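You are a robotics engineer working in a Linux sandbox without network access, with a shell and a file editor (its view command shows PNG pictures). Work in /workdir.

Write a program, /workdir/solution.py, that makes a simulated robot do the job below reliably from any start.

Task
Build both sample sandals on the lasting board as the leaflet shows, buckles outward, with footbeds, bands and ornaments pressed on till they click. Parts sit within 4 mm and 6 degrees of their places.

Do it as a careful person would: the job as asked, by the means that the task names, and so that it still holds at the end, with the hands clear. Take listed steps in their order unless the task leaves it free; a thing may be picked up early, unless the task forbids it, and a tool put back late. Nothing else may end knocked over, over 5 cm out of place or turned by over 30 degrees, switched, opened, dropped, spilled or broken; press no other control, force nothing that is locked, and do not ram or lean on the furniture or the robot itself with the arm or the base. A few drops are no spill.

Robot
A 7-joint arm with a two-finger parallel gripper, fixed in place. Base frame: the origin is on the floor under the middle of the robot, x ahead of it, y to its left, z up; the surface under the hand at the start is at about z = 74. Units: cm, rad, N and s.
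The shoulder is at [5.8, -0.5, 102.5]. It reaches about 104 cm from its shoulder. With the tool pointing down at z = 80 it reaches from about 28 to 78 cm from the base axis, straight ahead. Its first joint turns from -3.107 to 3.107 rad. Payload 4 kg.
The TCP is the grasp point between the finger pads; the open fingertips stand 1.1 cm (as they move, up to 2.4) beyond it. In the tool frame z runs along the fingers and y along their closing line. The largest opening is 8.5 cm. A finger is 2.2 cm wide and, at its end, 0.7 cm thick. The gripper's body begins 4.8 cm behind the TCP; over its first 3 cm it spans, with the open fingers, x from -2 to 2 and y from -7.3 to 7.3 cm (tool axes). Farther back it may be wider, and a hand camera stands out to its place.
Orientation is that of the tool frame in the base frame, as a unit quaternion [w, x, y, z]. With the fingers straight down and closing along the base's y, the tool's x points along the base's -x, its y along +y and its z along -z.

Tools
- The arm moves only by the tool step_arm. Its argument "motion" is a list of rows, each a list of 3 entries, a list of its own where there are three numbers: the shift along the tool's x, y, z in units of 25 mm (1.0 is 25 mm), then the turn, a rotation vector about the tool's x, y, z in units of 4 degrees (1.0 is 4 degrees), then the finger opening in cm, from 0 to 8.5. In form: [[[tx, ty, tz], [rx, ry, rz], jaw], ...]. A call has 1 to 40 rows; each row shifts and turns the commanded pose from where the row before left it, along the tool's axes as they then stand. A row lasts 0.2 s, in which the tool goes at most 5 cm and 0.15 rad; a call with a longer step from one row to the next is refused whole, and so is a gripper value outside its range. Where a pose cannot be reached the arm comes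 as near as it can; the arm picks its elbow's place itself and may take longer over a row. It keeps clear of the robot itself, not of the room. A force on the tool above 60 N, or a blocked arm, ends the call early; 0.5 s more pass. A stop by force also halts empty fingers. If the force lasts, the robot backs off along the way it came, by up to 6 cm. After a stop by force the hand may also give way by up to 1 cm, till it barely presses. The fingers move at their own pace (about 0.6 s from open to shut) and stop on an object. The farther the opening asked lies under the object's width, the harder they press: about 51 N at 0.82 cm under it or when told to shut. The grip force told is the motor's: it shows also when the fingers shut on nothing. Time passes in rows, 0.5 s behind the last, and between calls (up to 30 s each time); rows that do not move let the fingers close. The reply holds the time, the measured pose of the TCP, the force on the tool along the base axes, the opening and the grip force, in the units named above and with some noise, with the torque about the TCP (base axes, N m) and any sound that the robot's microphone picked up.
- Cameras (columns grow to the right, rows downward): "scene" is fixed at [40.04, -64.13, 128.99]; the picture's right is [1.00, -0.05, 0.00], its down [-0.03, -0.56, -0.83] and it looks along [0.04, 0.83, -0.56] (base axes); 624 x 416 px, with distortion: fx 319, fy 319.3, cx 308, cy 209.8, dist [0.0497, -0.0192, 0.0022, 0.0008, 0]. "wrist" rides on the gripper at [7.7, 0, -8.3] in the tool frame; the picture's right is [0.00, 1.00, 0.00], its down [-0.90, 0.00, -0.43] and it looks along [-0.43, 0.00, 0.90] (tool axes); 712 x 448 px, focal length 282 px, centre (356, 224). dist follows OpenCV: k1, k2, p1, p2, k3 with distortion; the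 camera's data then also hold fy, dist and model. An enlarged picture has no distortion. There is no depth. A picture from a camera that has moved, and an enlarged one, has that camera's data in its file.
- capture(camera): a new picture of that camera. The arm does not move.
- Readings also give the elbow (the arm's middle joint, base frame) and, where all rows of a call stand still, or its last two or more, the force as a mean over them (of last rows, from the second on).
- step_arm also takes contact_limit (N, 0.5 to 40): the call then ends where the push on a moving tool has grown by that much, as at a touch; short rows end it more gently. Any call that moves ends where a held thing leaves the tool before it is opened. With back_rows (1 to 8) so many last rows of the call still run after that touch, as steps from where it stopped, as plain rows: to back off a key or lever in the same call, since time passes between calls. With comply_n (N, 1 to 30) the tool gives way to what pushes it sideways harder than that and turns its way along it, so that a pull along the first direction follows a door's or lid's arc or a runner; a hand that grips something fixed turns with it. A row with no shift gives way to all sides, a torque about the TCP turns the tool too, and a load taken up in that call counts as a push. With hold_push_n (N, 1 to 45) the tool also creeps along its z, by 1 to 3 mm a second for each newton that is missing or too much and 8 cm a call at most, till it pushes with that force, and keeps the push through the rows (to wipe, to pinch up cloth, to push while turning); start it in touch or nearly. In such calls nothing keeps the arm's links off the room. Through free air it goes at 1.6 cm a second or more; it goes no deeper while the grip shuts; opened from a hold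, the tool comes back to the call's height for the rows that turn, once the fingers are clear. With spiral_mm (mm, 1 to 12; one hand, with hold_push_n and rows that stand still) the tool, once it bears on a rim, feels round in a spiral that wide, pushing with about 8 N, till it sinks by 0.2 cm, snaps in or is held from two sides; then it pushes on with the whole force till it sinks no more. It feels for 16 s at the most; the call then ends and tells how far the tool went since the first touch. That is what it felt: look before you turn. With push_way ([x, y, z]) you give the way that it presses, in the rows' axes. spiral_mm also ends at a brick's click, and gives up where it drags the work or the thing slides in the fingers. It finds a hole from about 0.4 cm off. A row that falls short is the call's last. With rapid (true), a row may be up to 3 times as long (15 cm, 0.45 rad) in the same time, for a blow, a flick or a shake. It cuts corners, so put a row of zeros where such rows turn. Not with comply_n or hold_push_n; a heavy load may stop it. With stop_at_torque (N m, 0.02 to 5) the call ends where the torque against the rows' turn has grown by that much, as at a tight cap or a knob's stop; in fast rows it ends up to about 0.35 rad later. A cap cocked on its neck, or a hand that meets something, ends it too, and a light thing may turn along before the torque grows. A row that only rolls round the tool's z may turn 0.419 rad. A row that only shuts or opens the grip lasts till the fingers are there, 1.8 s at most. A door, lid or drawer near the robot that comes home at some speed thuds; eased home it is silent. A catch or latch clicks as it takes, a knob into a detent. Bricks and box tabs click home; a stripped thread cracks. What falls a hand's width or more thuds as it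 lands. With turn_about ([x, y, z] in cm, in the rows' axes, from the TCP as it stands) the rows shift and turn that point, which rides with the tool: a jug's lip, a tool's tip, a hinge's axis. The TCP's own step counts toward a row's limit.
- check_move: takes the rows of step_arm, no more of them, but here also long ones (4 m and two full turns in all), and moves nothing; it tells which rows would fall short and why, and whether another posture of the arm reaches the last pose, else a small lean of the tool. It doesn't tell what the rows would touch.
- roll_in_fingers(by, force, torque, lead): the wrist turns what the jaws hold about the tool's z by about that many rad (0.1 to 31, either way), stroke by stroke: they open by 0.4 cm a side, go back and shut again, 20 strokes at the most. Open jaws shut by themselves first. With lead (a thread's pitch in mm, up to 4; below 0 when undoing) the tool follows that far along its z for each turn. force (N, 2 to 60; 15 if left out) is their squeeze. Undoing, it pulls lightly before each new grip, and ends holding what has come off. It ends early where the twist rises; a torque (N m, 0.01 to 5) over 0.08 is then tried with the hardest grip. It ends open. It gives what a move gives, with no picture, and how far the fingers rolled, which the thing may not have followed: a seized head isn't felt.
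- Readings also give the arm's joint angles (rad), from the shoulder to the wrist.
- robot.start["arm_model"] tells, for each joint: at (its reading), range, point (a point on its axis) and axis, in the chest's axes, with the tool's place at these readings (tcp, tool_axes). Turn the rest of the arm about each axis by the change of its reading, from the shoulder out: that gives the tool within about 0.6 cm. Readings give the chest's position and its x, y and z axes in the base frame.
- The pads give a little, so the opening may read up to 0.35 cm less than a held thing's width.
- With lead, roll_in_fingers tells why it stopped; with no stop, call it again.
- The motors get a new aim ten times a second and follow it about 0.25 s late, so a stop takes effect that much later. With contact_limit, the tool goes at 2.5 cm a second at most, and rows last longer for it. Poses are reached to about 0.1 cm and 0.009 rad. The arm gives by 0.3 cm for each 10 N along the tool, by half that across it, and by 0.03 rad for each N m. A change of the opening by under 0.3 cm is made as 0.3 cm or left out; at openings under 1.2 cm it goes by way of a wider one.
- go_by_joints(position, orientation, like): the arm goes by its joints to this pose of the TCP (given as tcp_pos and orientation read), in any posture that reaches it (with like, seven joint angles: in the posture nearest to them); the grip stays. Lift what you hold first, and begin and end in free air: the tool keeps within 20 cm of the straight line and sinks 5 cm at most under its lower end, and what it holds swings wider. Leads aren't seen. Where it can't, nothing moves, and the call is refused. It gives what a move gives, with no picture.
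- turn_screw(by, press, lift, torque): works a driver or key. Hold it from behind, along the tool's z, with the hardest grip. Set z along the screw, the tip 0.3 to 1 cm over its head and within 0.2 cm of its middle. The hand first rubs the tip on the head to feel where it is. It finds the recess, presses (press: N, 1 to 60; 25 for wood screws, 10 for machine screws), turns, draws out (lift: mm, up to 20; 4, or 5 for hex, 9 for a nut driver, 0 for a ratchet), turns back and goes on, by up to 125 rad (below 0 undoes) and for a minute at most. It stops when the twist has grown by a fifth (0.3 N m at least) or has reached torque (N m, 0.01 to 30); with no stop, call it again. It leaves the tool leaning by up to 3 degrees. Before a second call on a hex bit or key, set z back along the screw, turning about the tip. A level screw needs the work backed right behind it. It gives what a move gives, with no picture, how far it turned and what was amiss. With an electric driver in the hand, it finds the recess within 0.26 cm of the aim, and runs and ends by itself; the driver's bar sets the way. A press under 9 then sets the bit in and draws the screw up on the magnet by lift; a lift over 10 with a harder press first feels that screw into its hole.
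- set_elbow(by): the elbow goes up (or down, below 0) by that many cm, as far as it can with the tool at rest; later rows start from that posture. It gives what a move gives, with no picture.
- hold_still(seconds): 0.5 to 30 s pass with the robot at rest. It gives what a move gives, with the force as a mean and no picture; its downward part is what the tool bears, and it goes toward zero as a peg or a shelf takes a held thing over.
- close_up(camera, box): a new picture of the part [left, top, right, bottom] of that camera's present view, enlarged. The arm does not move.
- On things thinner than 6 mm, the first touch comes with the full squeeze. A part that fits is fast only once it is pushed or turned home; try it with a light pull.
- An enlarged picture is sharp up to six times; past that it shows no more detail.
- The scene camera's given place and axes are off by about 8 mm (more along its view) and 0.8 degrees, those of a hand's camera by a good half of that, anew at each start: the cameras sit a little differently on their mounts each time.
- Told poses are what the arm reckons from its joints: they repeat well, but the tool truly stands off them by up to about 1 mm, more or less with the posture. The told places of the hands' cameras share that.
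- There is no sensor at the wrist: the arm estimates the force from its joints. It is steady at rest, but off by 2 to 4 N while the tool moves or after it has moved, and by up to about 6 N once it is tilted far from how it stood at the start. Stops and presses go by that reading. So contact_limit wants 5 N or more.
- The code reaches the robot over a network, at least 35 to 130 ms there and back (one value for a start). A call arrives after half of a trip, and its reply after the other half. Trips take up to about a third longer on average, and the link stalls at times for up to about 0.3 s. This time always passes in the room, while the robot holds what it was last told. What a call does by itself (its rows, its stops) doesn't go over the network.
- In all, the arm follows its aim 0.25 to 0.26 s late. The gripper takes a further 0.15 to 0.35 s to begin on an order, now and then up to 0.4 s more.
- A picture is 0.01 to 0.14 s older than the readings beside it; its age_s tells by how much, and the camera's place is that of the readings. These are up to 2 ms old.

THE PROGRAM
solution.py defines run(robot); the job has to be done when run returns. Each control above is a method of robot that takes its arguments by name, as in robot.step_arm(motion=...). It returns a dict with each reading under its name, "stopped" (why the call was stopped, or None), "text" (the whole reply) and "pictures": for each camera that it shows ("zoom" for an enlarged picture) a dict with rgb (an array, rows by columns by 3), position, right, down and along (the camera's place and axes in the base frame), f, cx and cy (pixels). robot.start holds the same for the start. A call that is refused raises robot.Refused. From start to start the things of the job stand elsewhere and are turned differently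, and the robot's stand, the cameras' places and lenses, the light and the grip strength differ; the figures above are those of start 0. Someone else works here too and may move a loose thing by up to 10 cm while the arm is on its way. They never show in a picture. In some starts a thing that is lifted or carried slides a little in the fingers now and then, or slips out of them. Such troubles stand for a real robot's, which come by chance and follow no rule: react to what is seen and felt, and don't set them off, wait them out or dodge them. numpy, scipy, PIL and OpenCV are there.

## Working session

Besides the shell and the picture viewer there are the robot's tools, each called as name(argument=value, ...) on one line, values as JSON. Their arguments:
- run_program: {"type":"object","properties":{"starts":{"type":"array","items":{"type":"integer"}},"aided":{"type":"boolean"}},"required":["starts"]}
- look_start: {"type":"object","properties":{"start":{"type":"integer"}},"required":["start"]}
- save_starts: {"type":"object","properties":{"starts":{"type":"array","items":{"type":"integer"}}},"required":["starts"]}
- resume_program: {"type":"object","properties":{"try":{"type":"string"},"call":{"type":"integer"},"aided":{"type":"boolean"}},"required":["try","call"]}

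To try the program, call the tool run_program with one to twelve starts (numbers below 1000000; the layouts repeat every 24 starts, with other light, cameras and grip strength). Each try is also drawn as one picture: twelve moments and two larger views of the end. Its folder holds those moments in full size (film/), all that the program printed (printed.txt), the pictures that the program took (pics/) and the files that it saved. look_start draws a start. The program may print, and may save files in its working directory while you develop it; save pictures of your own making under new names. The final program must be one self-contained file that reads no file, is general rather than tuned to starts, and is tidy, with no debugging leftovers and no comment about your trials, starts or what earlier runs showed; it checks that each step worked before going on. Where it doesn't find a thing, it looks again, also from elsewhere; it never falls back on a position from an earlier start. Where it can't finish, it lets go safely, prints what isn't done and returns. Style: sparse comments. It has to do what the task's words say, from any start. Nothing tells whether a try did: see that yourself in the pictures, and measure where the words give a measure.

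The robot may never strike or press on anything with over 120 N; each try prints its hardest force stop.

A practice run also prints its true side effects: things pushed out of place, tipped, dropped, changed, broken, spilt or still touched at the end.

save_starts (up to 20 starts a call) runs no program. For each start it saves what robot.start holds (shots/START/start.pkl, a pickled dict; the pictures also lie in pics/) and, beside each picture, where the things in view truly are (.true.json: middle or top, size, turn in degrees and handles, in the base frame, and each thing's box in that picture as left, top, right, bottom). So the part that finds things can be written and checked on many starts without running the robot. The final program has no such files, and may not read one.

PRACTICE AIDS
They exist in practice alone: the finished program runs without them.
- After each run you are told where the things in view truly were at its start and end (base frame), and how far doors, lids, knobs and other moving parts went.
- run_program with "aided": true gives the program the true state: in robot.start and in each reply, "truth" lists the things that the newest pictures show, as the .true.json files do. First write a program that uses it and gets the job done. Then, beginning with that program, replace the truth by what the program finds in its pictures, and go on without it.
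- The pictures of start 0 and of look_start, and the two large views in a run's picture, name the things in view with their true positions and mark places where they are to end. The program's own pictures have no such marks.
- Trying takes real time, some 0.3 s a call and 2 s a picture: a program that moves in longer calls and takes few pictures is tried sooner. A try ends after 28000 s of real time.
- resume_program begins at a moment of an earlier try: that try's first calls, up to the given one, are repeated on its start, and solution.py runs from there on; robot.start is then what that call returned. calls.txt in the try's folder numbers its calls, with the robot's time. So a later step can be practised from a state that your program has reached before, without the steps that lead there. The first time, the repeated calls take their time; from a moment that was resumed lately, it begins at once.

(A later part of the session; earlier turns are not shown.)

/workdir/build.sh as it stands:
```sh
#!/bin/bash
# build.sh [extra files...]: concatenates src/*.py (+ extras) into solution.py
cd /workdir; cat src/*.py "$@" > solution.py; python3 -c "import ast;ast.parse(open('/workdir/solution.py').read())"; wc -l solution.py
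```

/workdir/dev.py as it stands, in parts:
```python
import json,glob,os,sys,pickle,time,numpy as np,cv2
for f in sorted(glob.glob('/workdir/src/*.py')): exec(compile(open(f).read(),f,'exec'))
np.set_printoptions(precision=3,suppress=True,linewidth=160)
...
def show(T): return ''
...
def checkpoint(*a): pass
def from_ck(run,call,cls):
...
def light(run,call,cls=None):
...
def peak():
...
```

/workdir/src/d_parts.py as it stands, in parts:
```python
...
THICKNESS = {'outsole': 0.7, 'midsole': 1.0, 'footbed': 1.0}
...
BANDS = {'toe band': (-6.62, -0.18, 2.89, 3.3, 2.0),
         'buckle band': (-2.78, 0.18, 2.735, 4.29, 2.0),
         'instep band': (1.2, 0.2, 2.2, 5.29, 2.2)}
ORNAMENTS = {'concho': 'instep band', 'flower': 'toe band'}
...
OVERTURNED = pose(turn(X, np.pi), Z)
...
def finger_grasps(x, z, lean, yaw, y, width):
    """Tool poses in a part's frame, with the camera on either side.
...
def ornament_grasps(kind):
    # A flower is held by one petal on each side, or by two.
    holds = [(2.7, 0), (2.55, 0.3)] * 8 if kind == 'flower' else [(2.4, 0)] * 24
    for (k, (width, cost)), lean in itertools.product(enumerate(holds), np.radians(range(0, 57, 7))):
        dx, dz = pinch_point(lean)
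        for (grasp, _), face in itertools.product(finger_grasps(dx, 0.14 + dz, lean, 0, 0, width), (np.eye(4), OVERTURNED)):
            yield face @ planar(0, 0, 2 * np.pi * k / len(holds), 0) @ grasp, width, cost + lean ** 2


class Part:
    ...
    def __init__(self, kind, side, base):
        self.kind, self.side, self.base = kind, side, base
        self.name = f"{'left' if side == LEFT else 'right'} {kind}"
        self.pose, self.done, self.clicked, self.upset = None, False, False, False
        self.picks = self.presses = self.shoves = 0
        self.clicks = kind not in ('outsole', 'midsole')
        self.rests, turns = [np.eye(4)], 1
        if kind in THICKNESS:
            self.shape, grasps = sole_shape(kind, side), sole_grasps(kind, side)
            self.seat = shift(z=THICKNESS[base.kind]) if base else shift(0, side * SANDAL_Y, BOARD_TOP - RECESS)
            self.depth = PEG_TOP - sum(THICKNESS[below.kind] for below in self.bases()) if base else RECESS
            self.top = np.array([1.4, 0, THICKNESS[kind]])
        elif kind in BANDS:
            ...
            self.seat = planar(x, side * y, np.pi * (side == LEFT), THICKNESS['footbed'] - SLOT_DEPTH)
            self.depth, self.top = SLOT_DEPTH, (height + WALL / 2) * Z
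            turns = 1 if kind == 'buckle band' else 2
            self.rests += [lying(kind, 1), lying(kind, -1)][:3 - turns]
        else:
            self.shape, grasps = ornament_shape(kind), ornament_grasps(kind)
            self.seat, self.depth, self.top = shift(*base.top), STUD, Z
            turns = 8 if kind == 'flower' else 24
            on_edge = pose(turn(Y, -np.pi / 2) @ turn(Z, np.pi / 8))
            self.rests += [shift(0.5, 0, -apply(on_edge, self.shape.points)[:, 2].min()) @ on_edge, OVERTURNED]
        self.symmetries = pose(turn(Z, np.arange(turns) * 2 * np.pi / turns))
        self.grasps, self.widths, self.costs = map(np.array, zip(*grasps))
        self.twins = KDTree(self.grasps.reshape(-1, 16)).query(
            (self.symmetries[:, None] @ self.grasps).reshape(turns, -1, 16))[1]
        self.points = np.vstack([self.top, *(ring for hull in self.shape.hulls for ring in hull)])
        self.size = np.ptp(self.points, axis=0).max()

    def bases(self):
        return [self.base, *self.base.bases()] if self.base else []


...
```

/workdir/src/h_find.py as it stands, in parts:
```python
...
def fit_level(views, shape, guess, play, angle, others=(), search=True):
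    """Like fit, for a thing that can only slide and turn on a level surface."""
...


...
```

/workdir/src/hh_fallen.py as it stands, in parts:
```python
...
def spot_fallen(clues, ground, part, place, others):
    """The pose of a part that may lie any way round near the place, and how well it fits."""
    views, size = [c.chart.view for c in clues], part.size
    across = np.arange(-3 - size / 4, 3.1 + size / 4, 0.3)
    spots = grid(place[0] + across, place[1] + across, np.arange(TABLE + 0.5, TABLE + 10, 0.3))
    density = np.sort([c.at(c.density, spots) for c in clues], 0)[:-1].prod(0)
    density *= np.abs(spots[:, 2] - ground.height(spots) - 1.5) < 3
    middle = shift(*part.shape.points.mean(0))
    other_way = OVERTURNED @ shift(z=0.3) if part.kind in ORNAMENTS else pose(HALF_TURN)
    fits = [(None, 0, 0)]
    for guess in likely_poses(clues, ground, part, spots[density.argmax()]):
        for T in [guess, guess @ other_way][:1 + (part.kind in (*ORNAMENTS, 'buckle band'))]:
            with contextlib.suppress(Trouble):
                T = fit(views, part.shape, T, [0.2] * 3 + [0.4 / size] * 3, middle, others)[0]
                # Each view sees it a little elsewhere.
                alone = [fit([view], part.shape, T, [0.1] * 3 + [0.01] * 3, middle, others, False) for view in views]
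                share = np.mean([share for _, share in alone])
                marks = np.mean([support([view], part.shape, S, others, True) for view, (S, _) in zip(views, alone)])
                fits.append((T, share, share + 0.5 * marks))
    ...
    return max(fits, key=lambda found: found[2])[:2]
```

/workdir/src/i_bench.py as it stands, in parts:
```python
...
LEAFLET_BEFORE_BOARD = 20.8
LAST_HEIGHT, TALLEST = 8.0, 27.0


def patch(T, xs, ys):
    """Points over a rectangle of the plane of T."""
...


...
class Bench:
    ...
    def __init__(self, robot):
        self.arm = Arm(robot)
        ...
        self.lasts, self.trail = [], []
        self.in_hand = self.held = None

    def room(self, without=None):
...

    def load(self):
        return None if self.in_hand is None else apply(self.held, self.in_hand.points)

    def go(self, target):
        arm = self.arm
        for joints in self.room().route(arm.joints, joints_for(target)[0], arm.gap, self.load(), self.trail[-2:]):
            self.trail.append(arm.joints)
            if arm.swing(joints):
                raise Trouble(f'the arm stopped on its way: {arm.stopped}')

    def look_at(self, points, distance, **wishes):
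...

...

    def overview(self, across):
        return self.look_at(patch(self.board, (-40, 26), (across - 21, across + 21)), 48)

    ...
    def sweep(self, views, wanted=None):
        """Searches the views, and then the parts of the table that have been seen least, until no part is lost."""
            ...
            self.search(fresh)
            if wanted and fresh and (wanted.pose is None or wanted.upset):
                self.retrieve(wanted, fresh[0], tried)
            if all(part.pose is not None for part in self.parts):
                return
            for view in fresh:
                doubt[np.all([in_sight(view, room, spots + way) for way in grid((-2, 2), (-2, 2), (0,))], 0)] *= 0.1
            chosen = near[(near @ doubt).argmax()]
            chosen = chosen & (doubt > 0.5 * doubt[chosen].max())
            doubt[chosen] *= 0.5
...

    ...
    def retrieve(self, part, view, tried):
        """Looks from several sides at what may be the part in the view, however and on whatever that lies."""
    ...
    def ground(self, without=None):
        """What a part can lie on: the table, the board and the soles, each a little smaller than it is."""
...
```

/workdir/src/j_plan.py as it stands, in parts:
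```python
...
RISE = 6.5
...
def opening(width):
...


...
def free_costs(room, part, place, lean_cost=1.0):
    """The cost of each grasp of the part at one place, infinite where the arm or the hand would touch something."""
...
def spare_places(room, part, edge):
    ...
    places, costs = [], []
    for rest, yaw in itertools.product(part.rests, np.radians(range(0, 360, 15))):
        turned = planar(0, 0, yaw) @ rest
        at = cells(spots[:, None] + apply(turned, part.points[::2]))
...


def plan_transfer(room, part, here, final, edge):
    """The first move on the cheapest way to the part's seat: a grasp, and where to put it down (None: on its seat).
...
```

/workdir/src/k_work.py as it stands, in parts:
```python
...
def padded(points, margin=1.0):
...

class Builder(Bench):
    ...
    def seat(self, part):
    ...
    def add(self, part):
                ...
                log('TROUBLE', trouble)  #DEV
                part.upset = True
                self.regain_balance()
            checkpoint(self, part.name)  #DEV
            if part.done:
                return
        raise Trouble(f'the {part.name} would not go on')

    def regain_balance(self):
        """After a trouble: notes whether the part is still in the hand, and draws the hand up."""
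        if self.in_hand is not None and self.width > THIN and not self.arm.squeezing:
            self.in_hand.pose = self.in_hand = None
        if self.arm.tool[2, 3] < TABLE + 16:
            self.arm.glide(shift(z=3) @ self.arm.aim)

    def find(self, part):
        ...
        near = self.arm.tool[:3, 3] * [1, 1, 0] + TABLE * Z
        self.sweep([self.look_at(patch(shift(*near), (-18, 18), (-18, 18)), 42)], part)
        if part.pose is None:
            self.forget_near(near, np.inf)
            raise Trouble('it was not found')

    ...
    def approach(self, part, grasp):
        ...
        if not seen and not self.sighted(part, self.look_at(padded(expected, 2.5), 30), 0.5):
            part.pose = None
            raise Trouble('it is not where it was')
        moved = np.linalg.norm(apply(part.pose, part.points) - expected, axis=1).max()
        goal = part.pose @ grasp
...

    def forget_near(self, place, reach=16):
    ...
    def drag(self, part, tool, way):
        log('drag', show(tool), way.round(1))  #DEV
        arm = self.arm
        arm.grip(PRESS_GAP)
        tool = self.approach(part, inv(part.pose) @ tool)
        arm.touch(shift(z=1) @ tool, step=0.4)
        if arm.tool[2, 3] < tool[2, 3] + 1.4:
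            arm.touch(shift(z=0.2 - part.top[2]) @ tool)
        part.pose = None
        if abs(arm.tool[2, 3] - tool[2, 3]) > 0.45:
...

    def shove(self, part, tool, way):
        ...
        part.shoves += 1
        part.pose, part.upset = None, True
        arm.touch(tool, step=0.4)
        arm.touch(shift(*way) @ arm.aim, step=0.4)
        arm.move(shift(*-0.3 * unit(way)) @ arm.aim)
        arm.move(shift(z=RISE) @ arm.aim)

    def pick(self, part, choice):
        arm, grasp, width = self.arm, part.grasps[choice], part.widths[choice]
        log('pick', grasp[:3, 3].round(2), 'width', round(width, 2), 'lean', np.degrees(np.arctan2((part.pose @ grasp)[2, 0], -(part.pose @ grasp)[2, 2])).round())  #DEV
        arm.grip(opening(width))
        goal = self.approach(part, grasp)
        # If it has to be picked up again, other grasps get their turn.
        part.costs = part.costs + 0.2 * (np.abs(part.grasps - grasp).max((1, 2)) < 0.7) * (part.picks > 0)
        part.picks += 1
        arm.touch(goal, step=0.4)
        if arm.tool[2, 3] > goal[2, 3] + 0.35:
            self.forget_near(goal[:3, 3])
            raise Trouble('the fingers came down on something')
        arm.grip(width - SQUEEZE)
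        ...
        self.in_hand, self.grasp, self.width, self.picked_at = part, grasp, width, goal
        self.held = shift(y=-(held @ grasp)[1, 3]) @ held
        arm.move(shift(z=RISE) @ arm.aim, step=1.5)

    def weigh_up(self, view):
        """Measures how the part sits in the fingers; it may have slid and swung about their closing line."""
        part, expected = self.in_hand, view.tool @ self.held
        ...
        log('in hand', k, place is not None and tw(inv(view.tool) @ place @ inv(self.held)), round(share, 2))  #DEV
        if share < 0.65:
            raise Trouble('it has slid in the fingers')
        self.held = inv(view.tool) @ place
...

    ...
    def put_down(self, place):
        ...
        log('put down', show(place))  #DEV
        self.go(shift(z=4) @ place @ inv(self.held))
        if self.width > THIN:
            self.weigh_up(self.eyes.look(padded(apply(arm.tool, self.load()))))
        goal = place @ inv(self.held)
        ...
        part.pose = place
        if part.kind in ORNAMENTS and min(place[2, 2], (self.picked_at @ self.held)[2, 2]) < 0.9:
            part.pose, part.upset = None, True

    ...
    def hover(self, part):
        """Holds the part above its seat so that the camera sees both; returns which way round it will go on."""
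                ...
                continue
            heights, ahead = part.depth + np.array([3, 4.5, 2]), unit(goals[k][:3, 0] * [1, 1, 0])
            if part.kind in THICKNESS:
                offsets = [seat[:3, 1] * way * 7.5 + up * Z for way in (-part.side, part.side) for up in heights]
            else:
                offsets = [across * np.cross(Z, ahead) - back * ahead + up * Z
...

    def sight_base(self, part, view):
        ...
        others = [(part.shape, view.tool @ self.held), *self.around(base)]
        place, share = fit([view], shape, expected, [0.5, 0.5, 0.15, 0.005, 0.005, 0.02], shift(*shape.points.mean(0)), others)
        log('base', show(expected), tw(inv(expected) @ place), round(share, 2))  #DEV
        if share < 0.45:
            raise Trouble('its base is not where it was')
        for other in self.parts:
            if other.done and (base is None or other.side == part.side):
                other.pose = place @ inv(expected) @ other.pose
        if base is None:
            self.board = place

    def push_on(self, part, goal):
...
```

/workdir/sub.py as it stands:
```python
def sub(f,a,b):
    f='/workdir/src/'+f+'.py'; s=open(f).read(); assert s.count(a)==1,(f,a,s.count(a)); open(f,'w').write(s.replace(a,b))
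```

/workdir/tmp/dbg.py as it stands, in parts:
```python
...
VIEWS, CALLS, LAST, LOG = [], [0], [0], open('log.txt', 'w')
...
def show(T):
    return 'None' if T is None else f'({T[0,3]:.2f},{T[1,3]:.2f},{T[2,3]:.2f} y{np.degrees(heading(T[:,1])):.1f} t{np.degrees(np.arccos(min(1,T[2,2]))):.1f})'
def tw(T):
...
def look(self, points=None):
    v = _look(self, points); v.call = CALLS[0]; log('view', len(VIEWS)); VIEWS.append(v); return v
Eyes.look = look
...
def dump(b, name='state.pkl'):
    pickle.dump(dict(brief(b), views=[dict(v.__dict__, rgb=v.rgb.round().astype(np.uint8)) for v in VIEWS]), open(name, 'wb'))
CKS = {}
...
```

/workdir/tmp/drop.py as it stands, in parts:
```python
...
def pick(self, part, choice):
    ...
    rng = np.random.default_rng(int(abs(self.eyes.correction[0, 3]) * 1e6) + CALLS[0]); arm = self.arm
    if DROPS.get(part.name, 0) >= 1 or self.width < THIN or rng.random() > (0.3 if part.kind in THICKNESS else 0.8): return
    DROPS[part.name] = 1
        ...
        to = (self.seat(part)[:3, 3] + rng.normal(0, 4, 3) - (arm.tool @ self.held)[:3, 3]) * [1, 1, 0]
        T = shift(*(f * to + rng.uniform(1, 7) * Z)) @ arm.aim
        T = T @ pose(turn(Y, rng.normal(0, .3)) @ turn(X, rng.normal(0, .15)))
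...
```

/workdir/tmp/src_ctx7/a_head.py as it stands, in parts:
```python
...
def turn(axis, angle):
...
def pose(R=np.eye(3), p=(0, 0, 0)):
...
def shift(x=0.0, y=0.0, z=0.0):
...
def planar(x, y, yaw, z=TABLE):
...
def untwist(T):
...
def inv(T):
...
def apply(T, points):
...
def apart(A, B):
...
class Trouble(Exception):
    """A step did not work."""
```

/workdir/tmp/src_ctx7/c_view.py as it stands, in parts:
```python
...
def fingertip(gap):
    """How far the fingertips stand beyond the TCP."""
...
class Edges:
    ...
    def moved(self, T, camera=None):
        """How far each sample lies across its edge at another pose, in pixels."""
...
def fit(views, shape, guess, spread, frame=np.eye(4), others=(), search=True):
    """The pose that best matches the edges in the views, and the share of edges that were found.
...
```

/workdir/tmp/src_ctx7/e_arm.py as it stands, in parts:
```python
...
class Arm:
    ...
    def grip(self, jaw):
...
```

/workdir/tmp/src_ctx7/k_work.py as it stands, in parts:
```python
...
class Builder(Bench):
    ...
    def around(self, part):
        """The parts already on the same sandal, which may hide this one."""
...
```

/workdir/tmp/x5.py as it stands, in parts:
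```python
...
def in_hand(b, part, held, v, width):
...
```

```bash
cd /workdir && python3 - <<'EOF'
import sys; sys.path.insert(0,'/workdir')
from sub import sub
p='/workdir/tmp/dbg.py'; s=open(p).read()
s=s.replace("VIEWS.append(v); return v","VIEWS.append(dict(v.__dict__, rgb=v.rgb.round().astype(np.uint8))); return v")
s=s.replace("views=[dict(v.__dict__, rgb=v.rgb.round().astype(np.uint8)) for v in VIEWS]","views=VIEWS")
s=s.replace("np.arccos(min(1,T[2,2]))","np.arccos(np.clip(T[2,2],-1,1))")
open(p,'w').write(s)
# ornament grasps that also serve on edge
sub('d_parts','''        for (grasp, _), face in itertools.product(finger_grasps(dx, 0.14 + dz, lean, 0, 0, width), (np.eye(4), OVERTURNED)):
            yield face @ planar(0, 0, 2 * np.pi * k / len(holds), 0) @ grasp, width, cost + lean ** 2
''','''        # When it stands on its edge, the fingers have to keep short of the far side.
        short = 0.16 + 1.1 * np.cos(lean) - width / 2
        for x, face in itertools.product([dx] + [short] * int(lean > 0.7 and short > dx), (np.eye(4), OVERTURNED)):
            for grasp, _ in finger_grasps(x, 0.14 + dz, lean, 0, 0, width):
                yield face @ planar(0, 0, 2 * np.pi * k / len(holds), 0) @ grasp, width, cost + lean ** 2 + x - dx
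''')
sub('d_parts','''            on_edge = pose(turn(Y, -np.pi / 2) @ turn(Z, np.pi / 8))
            self.rests += [shift(0.5, 0, -apply(on_edge, self.shape.points)[:, 2].min()) @ on_edge, OVERTURNED]
''','''            self.rests += [self.set_down(turn(Y, -np.pi / 2) @ turn(Z, np.pi / 8 * (kind == 'flower')))]
''')
sub('d_parts','''    def bases(self):
''','''    def set_down(self, R):
        """The pose with the axes R in which it stands on the origin."""
        points = self.shape.points @ R.T
        return pose(R, -np.r_[points[:, :2].mean(0), points[:, 2].min()])

    def lies_flat(self, T):
        return T[2, 2] > 0.99 or self.kind in BANDS and abs(T[2, 0]) > 0.99

    def bases(self):
''')
sub('d_parts','self.picks = self.presses = self.shoves = 0','self.picks = self.presses = self.shoves = self.vain_searches = 0')
sub('j_plan','''    for rest, yaw in itertools.product(part.rests, np.radians(range(0, 360, 15))):
''','''    as_it_is = [part.set_down(part.pose[:3, :3])] * (part.kind not in THICKNESS and not part.lies_flat(part.pose))
    for rest, yaw in itertools.product(part.rests + as_it_is, np.radians(range(0, 360, 15))):
''')
sub('k_work','''        self.go(shift(z=4) @ place @ inv(self.held))
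''','''        self.go(shift(z=RISE) @ place @ inv(self.held))
''')
sub('k_work','''        if part.kind in ORNAMENTS and min(place[2, 2], (self.picked_at @ self.held)[2, 2]) < 0.9:
''','''        if not part.lies_flat(place):
''')
# swinging soles
sub('i_bench','''    def load(self):
        return None if self.in_hand is None else apply(self.held, self.in_hand.points)
''','''    def load(self):
        """Points of the held part in the tool frame; until it has been seen, a sole may have swung either way."""
        if self.in_hand is None:
            return None
        swings = (-SWING, 0, SWING) if self.in_hand.kind in THICKNESS and not self.grip_seen else (0,)
        pinch = shift(z=fingertip(self.arm.gap))
        return np.vstack([apply(pinch @ pose(turn(Y, swing)) @ inv(pinch) @ self.held, self.in_hand.points) for swing in swings])
''')
sub('i_bench','LAST_HEIGHT, TALLEST = 8.0, 27.0\n','LAST_HEIGHT, TALLEST = 8.0, 27.0\nSWING = 0.45\n')
sub('i_bench','        self.in_hand = self.held = None\n','        self.in_hand = self.held = self.grasp = self.width = self.picked_at = None\n        self.grip_seen = False\n')
sub('k_work','''        self.held = shift(y=-(held @ grasp)[1, 3]) @ held
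''','''        self.held, self.grip_seen = shift(y=-(held @ grasp)[1, 3]) @ held, False
''')
sub('k_work','''        if share < 0.65:
            raise Trouble('it has slid''','''        self.grip_seen = share > 0.65
        if not self.grip_seen:
            raise Trouble('it has slid''')
sub('k_work','part.depth + np.array([3, 4.5, 2]), unit','part.depth + np.array([3, 4.5, 2]), unit')
sub('k_work','''                offsets = [seat[:3, 1] * way * 7.5 + up * Z for way in (-part.side, part.side) for up in heights]
''','''                heights = heights if self.grip_seen else (8, 9.5, 11)
                offsets = [seat[:3, 1] * way * 7.5 + up * Z for way in (-part.side, part.side) for up in heights]
''')
sub('k_work','''        arm = self.arm
        for _ in range(4):
            turned, height = self.hover(part)
''','''        arm = self.arm
        if part.kind in THICKNESS:
            self.hover(part)
            self.weigh_up(self.look_at_load())
        for _ in range(4):
            turned, height = self.hover(part)
''')
s=open('/workdir/src/k_work.py').read()
s=s.replace("self.weigh_up(self.eyes.look(padded(apply(arm.tool, self.load()))))","self.weigh_up(self.look_at_load())")
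open('/workdir/src/k_work.py','w').write(s)
sub('k_work','''    def weigh_up(self, view):
''','''    def look_at_load(self):
        return self.eyes.look(padded(apply(self.arm.tool, self.load())))

    def weigh_up(self, view):
''')
# base
sub('k_work','''        place, share = fit([view], shape, expected, [0.5, 0.5, 0.15, 0.005, 0.005, 0.02], shift(*shape.points.mean(0)), others)
        log('base', show(expected), tw(inv(expected) @ place), round(share, 2))  #DEV
        if share < 0.45:
            raise Trouble('its base is not where it was')
        for other in self.parts:
            if other.done and (base is None or other.side == part.side):
                other.pose = place @ inv(expected) @ other.pose
        if base is None:
            self.board = place
''','''        level = shift(*shape.points.mean(0))
        across_view = level @ pose((inv(expected) @ view.camera)[:3, :3])
        place, share = None, 0
        for frame, spread in ((level, [0.5, 0.5, 0.15, 0.005, 0.005, 0.02]), (level, [1.0, 1.0, 0.2, 0.005, 0.005, 0.03]),
                              (across_view, [0.7, 0.7, 0.4, 0.008, 0.008, 0.008])):
            found = fit([view], shape, expected, spread, frame, others)
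            place, share = found if found[1] > share + 0.05 else (place, share)
            log('base', show(expected), tw(inv(expected) @ found[0]), round(found[1], 2))  #DEV
            if share > 0.7:
                break
        if share < 0.45:
            raise Trouble('its base is not where it was')
        self.carry_along(place @ inv(expected), part.side if base else None)
''')
sub('i_bench','''    def overview(self, across):
''','''    def carry_along(self, move, side=None):
        """Notes that one sandal, or else the board with both, is seen to have moved."""
        for part in self.parts:
            if part.done and side in (None, part.side):
                part.pose = move @ part.pose
        if side is None:
            self.board = move @ self.board

    def check_board(self):
        """Looks whether the board has been pushed; returns the view."""
        view = self.look_at(patch(self.board, (-18, 22), (-20, 20)), 42)
        for play, angle in ((0.5, 0.02), (4, 0.15), (11, 0.4)):
            place, share = fit_level([view], self.board_shape, self.board, play, angle, self.around(None))
            log('board', tw(inv(self.board) @ place), round(share, 2))  #DEV
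            if share > 0.6:
                if apart(place, self.board)[0] > 0.3 or apart(place, self.board)[1] > 0.02:
                    self.carry_along(place @ inv(self.board))
                break
        return view

    def overview(self, across):
''')
sub('k_work','''        self.sweep([self.look_at(patch(shift(*near), (-18, 18), (-18, 18)), 42)], part)
        if part.pose is None:
''','''        views = [self.look_at(patch(shift(*near), (-18, 18), (-18, 18)), 42)]
        self.sweep(views + [self.check_board()] if part.upset else views, part)
        part.vain_searches = part.vain_searches + 1 if part.pose is None else 0
        if part.pose is None:
''')
sub('i_bench','''            if wanted and fresh and (wanted.pose is None or wanted.upset):
                self.retrieve(wanted, fresh[0], tried)
''','''            for view in fresh:
                if wanted and (wanted.pose is None or wanted.upset):
                    self.retrieve(wanted, view, tried)
''')
sub('k_work','''                part.upset = True
                self.regain_balance()
            checkpoint(self, part.name)  #DEV
            if part.done:
                return
''','''                part.pose, part.upset = None, True
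                self.regain_balance()
            checkpoint(self, part.name)  #DEV
            if part.done:
                return
            if part.vain_searches > 3:
                break
''')
sub('k_work','''            self.in_hand.pose = self.in_hand = None
''','''            self.in_hand = None
''')
sub('k_work','''            part.pose = None
            raise Trouble('it is not where it was')''','''            raise Trouble('it is not where it was')''')
sub('k_work','''        part.costs = part.costs + 0.2 * (np.abs(part.grasps - grasp).max((1, 2)) < 0.7) * (part.picks > 0)
''','''        alike = np.abs(part.grasps - grasp).max((1, 2)) < 0.7
        part.costs = part.costs + 0.2 * alike * (part.picks > 0)
''')
sub('k_work','''            self.forget_near(goal[:3, 3])
            raise Trouble('the fingers came down''','''            part.costs = part.costs + alike
            self.forget_near(goal[:3, 3])
            raise Trouble('the fingers came down''')
sub('k_work','''            part.pose = None
            arm.grip(opening(width))
''','''            arm.grip(opening(width))
''')
sub('hh_fallen','''                # Each view sees it a little elsewhere.
''','''                centre = (T @ middle)[:3, 3]
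                if centre[2] < ground.height(centre) - 0.15 or part.kind in THICKNESS and T[2, 2] < 0:
                    continue
                # Each view sees it a little elsewhere.
''')
EOF
cat > tmp/t3.py <<'EOF'
exec(open('/workdir/dev.py').read())
def log(*a): print(*a)
def tw(T): return np.r_[untwist(T)[:3],np.degrees(untwist(T)[3:])].round(2)
for k,dz in ((13,74.95),(15,74.88)):
    b=light('034_start21',1102); part=b.parts[k]; b.parts[13].pose=None
    part.pose=pose(turn(X,np.radians(176)),(56,34,dz))
    for _ in range(4):
        room=b.room(part); final = free_costs(room, part, b.seat(part), 2.0)[part.twins].min(0); here = free_costs(room, part, part.pose)
        t=time.time(); g,pl=plan_transfer(room,part,here,final,b.edge); print(len(part.grasps),g,None if pl is None else pl[:3,2:].T.ravel(),round(time.time()-t,1))
        if pl is None: break
        part.pose=pl
print(peak())
b=from_ck('034_start9',53,Builder)
for c in (70,72,74,92,102,104):
    b.board=light('034_start9',53).board; b.parts[0].pose=light('034_start9',53).parts[0].pose
    b.look_at=lambda *a,**k:b.V[c]
    try: b.check_board()
    except Trouble as t: print(t)
    print(c,b.parts[0].pose[:3,3])
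EOF
python3 tmp/t3.py
```

```text
1056 822 [-0.259  0.966  0.    62.087 -2.326 75.2  ] 0.7
1056 292 None 0.4
672 510 [ 0.    -0.07  -0.998 60.    36.025 74.853] 0.6
672 490 [-0.259  0.966  0.    62.093 -2.346 75.271] 0.5
672 236 None 0.4
306
board [ 0.01  0.1  -0.    0.   -0.   -0.04] 0.07
board [-3.14  4.52  0.    0.   -0.    4.37] 0.22
board [-1.34 -6.27 -0.   -0.   -0.    9.48] 0.89
70 [66.472  1.493 75.673]
board [-0.02  0.14 -0.   -0.    0.    0.01] 0.04
board [-3.53  4.53  0.    0.   -0.    5.02] 0.23
board [-1.83 -6.28 -0.   -0.   -0.    9.42] 0.84
72 [65.981  1.481 75.673]
board [-0.03  0.08 -0.   -0.    0.   -0.02] 0.05
board [-2.73  4.52  0.    0.   -0.    4.19] 0.29
board [-1.51 -6.33 -0.   -0.   -0.    9.65] 0.88
74 [66.315  1.436 75.673]
board [ 0.06  0.12 -0.   -0.    0.   -0.03] 0.11
board [-2.2   0.08  0.   -0.    0.   -7.76] 0.23
board [-1.48 -6.31 -0.   -0.   -0.    9.39] 0.99
92 [66.322  1.454 75.673]
board [-0.19  0.43  0.   -0.    0.   -0.03] 0.13
board [-2.99  2.57  0.    0.   -0.    9.17] 0.3
board [-1.53 -6.35  0.    0.   -0.    9.36] 1.0
102 [66.275  1.409 75.675]
board [-0.09  0.06 -0.   -0.    0.   -0.03] 0.16
board [-1.88 -4.22 -0.    0.   -0.    9.48] 0.31
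board [-1.52 -6.37 -0.    0.   -0.    9.4 ] 1.0
104 [66.283  1.395 75.674]
```

```bash
cd /workdir && cp -r src tmp/src_ctx8a && ./build.sh tmp/dbg.py
```

```text
2284 solution.py
```

run_program(starts=[21,46,25,7,19,28])

```text
start 21: the program ran to its end; ended at 1135 s after 559 calls; force stops 0; side effects: none; picture: runs/035_start21/film.png
truly, at the start (base frame, cm): left outsole middle [73.8, -0.4, 75.1], turned 93.0 degrees; left midsole middle [71.8, 50.1, 74.5], turned 90.0 degrees; right outsole middle [73.0, 35.5, 75.1], turned 88.0 degrees; right midsole middle [72.1, -10.4, 74.5], turned 90.0 degrees; left footbed middle [80.5, -27.3, 74.5], turned -107.0 degrees; toe band middle [57.9, 1.8, 75.0], turned -70.0 degrees; flower ornament middle [55.3, 22.6, 74.5], turned 79.0 degrees; buckle band middle [48.4, 57.9, 75.0], turned 124.0 degrees; instep band middle [58.6, -25.4, 75.1], turned 119.0 degrees; concho ornament middle [55.4, 8.9, 74.5], turned 77.0 degrees; right footbed middle [73.2, 61.8, 74.5], turned -96.0 degrees; toe band middle [57.2, 37.4, 75.0], turned 69.0 degrees; flower ornament middle [55.7, 15.7, 74.5], turned 118.0 degrees; buckle band middle [52.9, -8.1, 75.0], turned -156.0 degrees; instep band middle [47.9, 48.8, 75.1], turned -50.0 degrees; concho ornament middle [55.5, 30.1, 74.5], turned 86.0 degrees
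truly, at the end (base frame, cm): left outsole middle [72.2, 12.8, 76.7], turned 90.0 degrees; left midsole middle [72.2, 12.9, 76.9], turned 90.0 degrees; right outsole middle [72.2, 23.3, 76.7], turned 90.0 degrees; right midsole middle [72.2, 23.3, 76.9], turned 90.0 degrees; left footbed middle [72.2, 12.8, 78.0], turned 90.0 degrees; toe band middle [65.5, 13.1, 79.8], turned 90.0 degrees; flower ornament middle [65.5, 13.1, 81.8], turned 45.0 degrees; buckle band middle [69.4, 12.7, 80.1], turned 90.0 degrees; instep band middle [73.3, 12.7, 80.8], turned 90.0 degrees; concho ornament middle [73.3, 12.7, 83.8], turned 108.0 degrees; right footbed middle [72.2, 23.3, 78.0], turned 90.0 degrees; toe band middle [65.5, 23.1, 79.8], turned 90.0 degrees; flower ornament middle [65.5, 23.1, 81.8], turned 90.0 degrees; buckle band middle [69.4, 23.4, 80.1], turned 90.0 degrees; instep band middle [73.3, 23.4, 80.8], turned 90.0 degrees; concho ornament middle [73.3, 23.4, 83.8], turned 161.0 degrees
left outsole: the arm stopped in row 4: the held thing left the tool; the commanded pose is now the measured one
Both sandals are built.

start 46: the program ran to its end; ended at 997 s after 500 calls; force stops 0; side effects: none; picture: runs/035_start46/film.png
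truly, at the start (base frame, cm): left outsole middle [71.0, 14.6, 75.1], turned 94.0 degrees; left midsole middle [74.6, 60.9, 74.5], turned 83.0 degrees; right outsole middle [68.5, 49.9, 75.1], turned 87.0 degrees; right midsole middle [66.9, 4.3, 74.5], turned 87.0 degrees; left footbed middle [73.2, -13.2, 74.5], turned 24.0 degrees; toe band middle [48.9, 6.8, 75.0], turned -119.0 degrees; flower ornament middle [51.3, 15.6, 74.5], turned -14.0 degrees; buckle band middle [51.5, 65.1, 75.0], turned -74.0 degrees; instep band middle [53.9, -15.1, 75.1], turned 146.0 degrees; concho ornament middle [51.4, 22.1, 74.5], turned 92.0 degrees; right footbed middle [61.6, 74.8, 74.5], turned 92.0 degrees; toe band middle [34.5, 66.8, 75.0], turned 39.0 degrees; flower ornament middle [50.3, 26.6, 74.5], turned 70.0 degrees; buckle band middle [53.7, -6.5, 75.0], turned 12.0 degrees; instep band middle [52.2, 48.8, 75.1], turned 105.0 degrees; concho ornament middle [50.4, 57.3, 74.5], turned 17.0 degrees
truly, at the end (base frame, cm): left outsole middle [67.2, 27.8, 76.7], turned 90.0 degrees; left midsole middle [67.2, 27.8, 76.9], turned 90.0 degrees; right outsole middle [67.2, 38.3, 76.7], turned 90.0 degrees; right midsole middle [67.2, 38.3, 76.9], turned 89.0 degrees; left footbed middle [67.2, 27.8, 78.0], turned 90.0 degrees; toe band middle [60.5, 28.1, 79.8], turned 89.0 degrees; flower ornament middle [60.5, 28.1, 81.8], turned -27.0 degrees; buckle band middle [64.4, 27.7, 80.1], turned 90.0 degrees; instep band middle [68.3, 27.7, 80.8], turned 90.0 degrees; concho ornament middle [68.3, 27.7, 83.8], turned 75.0 degrees; right footbed middle [67.2, 38.3, 78.0], turned 89.0 degrees; toe band middle [60.5, 38.2, 79.8], turned 89.0 degrees; flower ornament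 middle [60.5, 38.2, 81.8], turned 44.0 degrees; buckle band middle [64.4, 38.5, 80.1], turned 89.0 degrees; instep band middle [68.3, 38.5, 80.8], turned 89.0 degrees; concho ornament middle [68.3, 38.5, 83.8], turned -14.0 degrees
right outsole: the arm stopped in row 5: the held thing left the tool; the commanded pose is now the measured one
Both sandals are built.

start 25: the program ran to its end; ended at 956 s after 504 calls; force stops 0; side effects: none; picture: runs/035_start25/film.png
truly, at the start (base frame, cm): left outsole middle [68.3, -4.7, 75.1], turned 91.0 degrees; left midsole middle [70.6, 40.9, 74.5], turned -96.0 degrees; right outsole middle [70.0, 30.0, 75.1], turned 92.0 degrees; right midsole middle [66.8, -16.8, 74.5], turned 85.0 degrees; left footbed middle [71.2, -31.2, 74.5], turned 103.0 degrees; toe band middle [53.2, -3.9, 76.0], turned 121.0 degrees; flower ornament middle [39.5, 41.1, 74.5], turned -6.0 degrees; buckle band middle [51.2, 60.5, 75.0], turned -168.0 degrees; instep band middle [69.9, -38.0, 75.2], turned -172.0 degrees; concho ornament middle [41.5, -14.4, 74.5], turned 82.0 degrees; right footbed middle [75.6, 60.5, 74.5], turned 99.0 degrees; toe band middle [51.7, 45.7, 75.0], turned 84.0 degrees; flower ornament middle [50.0, 23.0, 74.5], turned 124.0 degrees; buckle band middle [48.5, -12.9, 75.0], turned -40.0 degrees; instep band middle [39.7, 52.0, 75.1], turned 145.0 degrees; concho ornament middle [53.6, 33.1, 74.5], turned 84.0 degrees
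truly, at the end (base frame, cm): left outsole middle [67.2, 7.8, 76.7], turned 90.0 degrees; left midsole middle [67.2, 7.8, 76.9], turned 90.0 degrees; right outsole middle [67.1, 18.4, 76.7], turned 90.0 degrees; right midsole middle [67.1, 18.4, 76.9], turned 90.0 degrees; left footbed middle [67.2, 7.8, 78.0], turned 90.0 degrees; toe band middle [60.5, 8.1, 79.8], turned -90.0 degrees; flower ornament middle [60.5, 8.1, 81.8], turned -45.0 degrees; buckle band middle [64.4, 7.7, 80.1], turned 90.0 degrees; instep band middle [68.3, 7.6, 80.8], turned 90.0 degrees; concho ornament middle [68.3, 7.6, 83.8], turned 65.0 degrees; right footbed middle [67.1, 18.4, 78.0], turned 90.0 degrees; toe band middle [60.4, 18.1, 79.8], turned 90.0 degrees; flower ornament middle [60.4, 18.1, 81.8], turned 90.0 degrees; buckle band middle [64.3, 18.5, 80.1], turned 90.0 degrees; instep band middle [68.2, 18.5, 80.8], turned 90.0 degrees; concho ornament middle [68.2, 18.5, 83.8], turned 54.0 degrees
left midsole: the fingers missed it
right footbed: the arm stopped on its way: the held thing left the tool; the commanded pose is now the measured one
Both sandals are built.

start 7: the program ran to its end; ended at 994 s after 529 calls; force stops 0; side effects: none; picture: runs/035_start7/film.png
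truly, at the start (base frame, cm): left outsole middle [73.4, 1.5, 75.1], turned 92.0 degrees; left midsole middle [66.6, 48.7, 74.5], turned 91.0 degrees; right outsole middle [68.0, 35.5, 75.1], turned 88.0 degrees; right midsole middle [72.0, -9.5, 74.5], turned 84.0 degrees; left footbed middle [62.4, -19.8, 74.5], turned 88.0 degrees; toe band middle [52.4, 0.5, 76.0], turned 98.0 degrees; flower ornament middle [49.7, 22.3, 74.5], turned 73.0 degrees; buckle band middle [49.9, 46.2, 75.0], turned -82.0 degrees; instep band middle [55.5, -32.7, 75.1], turned 143.0 degrees; concho ornament middle [49.8, 16.6, 74.5], turned 160.0 degrees; right footbed middle [67.8, 58.2, 74.5], turned 90.0 degrees; toe band middle [53.0, 35.2, 75.0], turned 63.0 degrees; flower ornament middle [53.7, -10.1, 74.5], turned 123.0 degrees; buckle band middle [72.2, -30.3, 75.0], turned 79.0 degrees; instep band middle [63.9, 70.3, 75.1], turned 95.0 degrees; concho ornament middle [49.8, 27.0, 74.5], turned 90.0 degrees
truly, at the end (base frame, cm): left outsole middle [67.1, 12.8, 76.7], turned 90.0 degrees; left midsole middle [67.1, 12.8, 76.9], turned 89.0 degrees; right outsole middle [67.0, 23.2, 76.7], turned 90.0 degrees; right midsole middle [67.0, 23.2, 76.9], turned 90.0 degrees; left footbed middle [67.1, 12.8, 78.0], turned 90.0 degrees; toe band middle [60.5, 13.1, 79.8], turned 90.0 degrees; flower ornament middle [60.5, 13.1, 81.8], turned 45.0 degrees; buckle band middle [64.4, 12.7, 80.1], turned 90.0 degrees; instep band middle [68.3, 12.6, 80.8], turned 89.0 degrees; concho ornament middle [68.3, 12.6, 83.8], turned 129.0 degrees; right footbed middle [67.0, 23.2, 78.0], turned 90.0 degrees; toe band middle [60.3, 22.9, 79.8], turned -90.0 degrees; flower ornament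 middle [60.3, 22.9, 81.8], turned 90.0 degrees; buckle band middle [64.2, 23.3, 80.1], turned 90.0 degrees; instep band middle [68.2, 23.3, 80.8], turned -90.0 degrees; concho ornament middle [68.2, 23.3, 83.8], turned 44.0 degrees
right midsole: the arm stopped in row 5: the held thing left the tool; the commanded pose is now the measured one
right instep band: the arm stopped on its way: the held thing left the tool; the commanded pose is now the measured one
right instep band: the arm stopped on its way: the held thing left the tool; the commanded pose is now the measured one
Both sandals are built.

start 19: the program ran to its end; ended at 934 s after 502 calls; force stops 0; side effects: none; picture: runs/035_start19/film.png
truly, at the start (base frame, cm): left outsole middle [64.9, 5.7, 75.1], turned 97.0 degrees; left midsole middle [63.9, 51.6, 74.5], turned 90.0 degrees; right outsole middle [65.3, 40.4, 75.1], turned 83.0 degrees; right midsole middle [62.5, -5.5, 74.5], turned 89.0 degrees; left footbed middle [64.0, -15.0, 74.5], turned 89.0 degrees; toe band middle [47.8, 3.5, 76.0], turned 102.0 degrees; flower ornament middle [45.6, 30.5, 74.5], turned -170.0 degrees; buckle band middle [43.8, 54.4, 75.0], turned 103.0 degrees; instep band middle [50.1, -24.9, 75.1], turned 144.0 degrees; concho ornament middle [45.2, 13.6, 74.5], turned 31.0 degrees; right footbed middle [60.1, 68.2, 74.5], turned 35.0 degrees; toe band middle [47.2, 39.6, 75.0], turned -109.0 degrees; buckle band middle [48.8, -6.0, 75.0], turned 93.0 degrees; instep band middle [35.4, 65.4, 75.1], turned -132.0 degrees; concho ornament middle [31.4, 51.6, 74.5], turned 60.0 degrees; leaflet middle [31.6, 23.0, 87.3], turned 90.0 degrees
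truly, at the end (base frame, cm): left outsole middle [62.0, 17.7, 76.7], turned 90.0 degrees; left midsole middle [62.0, 17.8, 76.9], turned 90.0 degrees; right outsole middle [62.1, 28.3, 76.7], turned 90.0 degrees; right midsole middle [62.0, 28.3, 76.9], turned 89.0 degrees; left footbed middle [62.0, 17.7, 78.0], turned 90.0 degrees; toe band middle [55.4, 17.9, 79.8], turned 90.0 degrees; flower ornament middle [55.4, 17.9, 81.8], turned -180.0 degrees; buckle band middle [59.3, 17.6, 80.1], turned 90.0 degrees; instep band middle [63.2, 17.6, 80.8], turned 90.0 degrees; concho ornament middle [63.2, 17.6, 83.8], turned 65.0 degrees; right footbed middle [62.1, 28.3, 78.0], turned 89.0 degrees; toe band middle [55.4, 28.2, 79.8], turned 89.0 degrees; flower ornament middle [55.4, 28.2, 81.8], turned 45.0 degrees; buckle band middle [59.3, 28.5, 80.1], turned 89.0 degrees; instep band middle [63.2, 28.5, 80.8], turned 89.0 degrees; concho ornament middle [63.2, 28.5, 83.8], turned -12.0 degrees
right buckle band: it cannot be put on as it is held
Both sandals are built.

start 28: the program ran to its end; ended at 965 s after 527 calls; force stops 0; side effects: none; picture: runs/035_start28/film.png
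truly, at the start (base frame, cm): left outsole middle [67.7, 4.6, 75.1], turned 87.0 degrees; left midsole middle [70.2, 52.0, 74.5], turned 93.0 degrees; right outsole middle [69.4, 40.7, 75.1], turned 87.0 degrees; right midsole middle [70.3, -5.4, 74.5], turned 89.0 degrees; left footbed middle [68.4, -22.5, 74.5], turned 5.0 degrees; toe band middle [51.5, 7.9, 75.0], turned -32.0 degrees; flower ornament middle [50.3, 24.9, 74.5], turned -167.0 degrees; buckle band middle [37.2, 54.5, 75.0], turned -176.0 degrees; instep band middle [53.1, -11.7, 75.1], turned -24.0 degrees; concho ornament middle [54.5, 36.7, 74.5], turned -125.0 degrees; right footbed middle [74.4, 64.4, 74.5], turned 86.0 degrees; toe band middle [49.2, 52.9, 75.0], turned 139.0 degrees; flower ornament middle [51.8, 0.6, 74.5], turned 177.0 degrees; buckle band middle [57.1, -22.9, 75.0], turned 28.0 degrees; instep band middle [44.7, 62.7, 75.1], turned 64.0 degrees; concho ornament middle [49.5, 41.4, 74.5], turned 108.0 degrees
truly, at the end (base frame, cm): left outsole middle [67.0, 17.8, 76.7], turned 91.0 degrees; left midsole middle [67.1, 17.8, 76.9], turned 90.0 degrees; right outsole middle [67.2, 28.3, 76.7], turned 90.0 degrees; right midsole middle [67.2, 28.4, 76.9], turned 90.0 degrees; left footbed middle [67.0, 17.8, 78.0], turned 90.0 degrees; toe band middle [60.4, 17.9, 79.8], turned 90.0 degrees; flower ornament middle [60.4, 17.9, 81.8], turned -180.0 degrees; buckle band middle [64.3, 17.6, 80.1], turned 90.0 degrees; instep band middle [68.2, 17.6, 80.8], turned 90.0 degrees; concho ornament middle [68.2, 17.6, 83.8], turned -135.0 degrees; right footbed middle [67.2, 28.3, 78.0], turned 89.0 degrees; toe band middle [60.5, 28.2, 79.8], turned 89.0 degrees; flower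 ornament middle [60.5, 28.2, 81.8], turned -91.0 degrees; buckle band middle [64.4, 28.5, 80.1], turned 89.0 degrees; instep band middle [68.3, 28.5, 80.8], turned 89.0 degrees; concho ornament middle [68.3, 28.5, 83.8], turned 97.0 degrees
left midsole: the arm stopped in row 5: the held thing left the tool; the commanded pose is now the measured one
Both sandals are built.
```

```bash
cd /workdir; python3 seq.py 035 | cut -c1-700
```

```text
035_start19 rbuc@285:ptgFPU!CANT@314 ptP. | rcon@430:ptgF. | rflo@471:ptgF.
035_start21 lout@38:p!SLIP@51 (z75.8 t0 0.84). | rins@259:pdptgFtgFP. | lcon@472:ptgF.
035_start25 lmid@76:p!MISS@83 (z74.0 t0 0.99)pt. | rfoo@160:Dp!SLIP@181 (z74.1 t0 0.99)ptP.
035_start28 lmid@77:Dp!SLIP@97 (z73.9 t0 1.0)pt. | rins@250:pwdptP. | lcon@442:ptgF.
035_start46 rout@57:p!SLIP@64 (z74.2 t0 0.96)pt.
035_start7 rmid@95:p!SLIP@102 (z74.0 t0 0.98)pt. | rins@219:pwd!SLIP@228 pwdp!SLIP@263 pwdptP. | rtoe@408:pdptgF.
```

```bash
cd /workdir && sed -i 's/rng.uniform(1, 7) \* Z/rng.uniform(0, 4) * Z/; s/(0.3 if part.kind in THICKNESS else 0.8)/(0.2 if part.kind in THICKNESS else 0.55 if part.kind in BANDS else 1)/' tmp/drop.py && ./build.sh tmp/dbg.py tmp/drop.py
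```

```text
2308 solution.py
```

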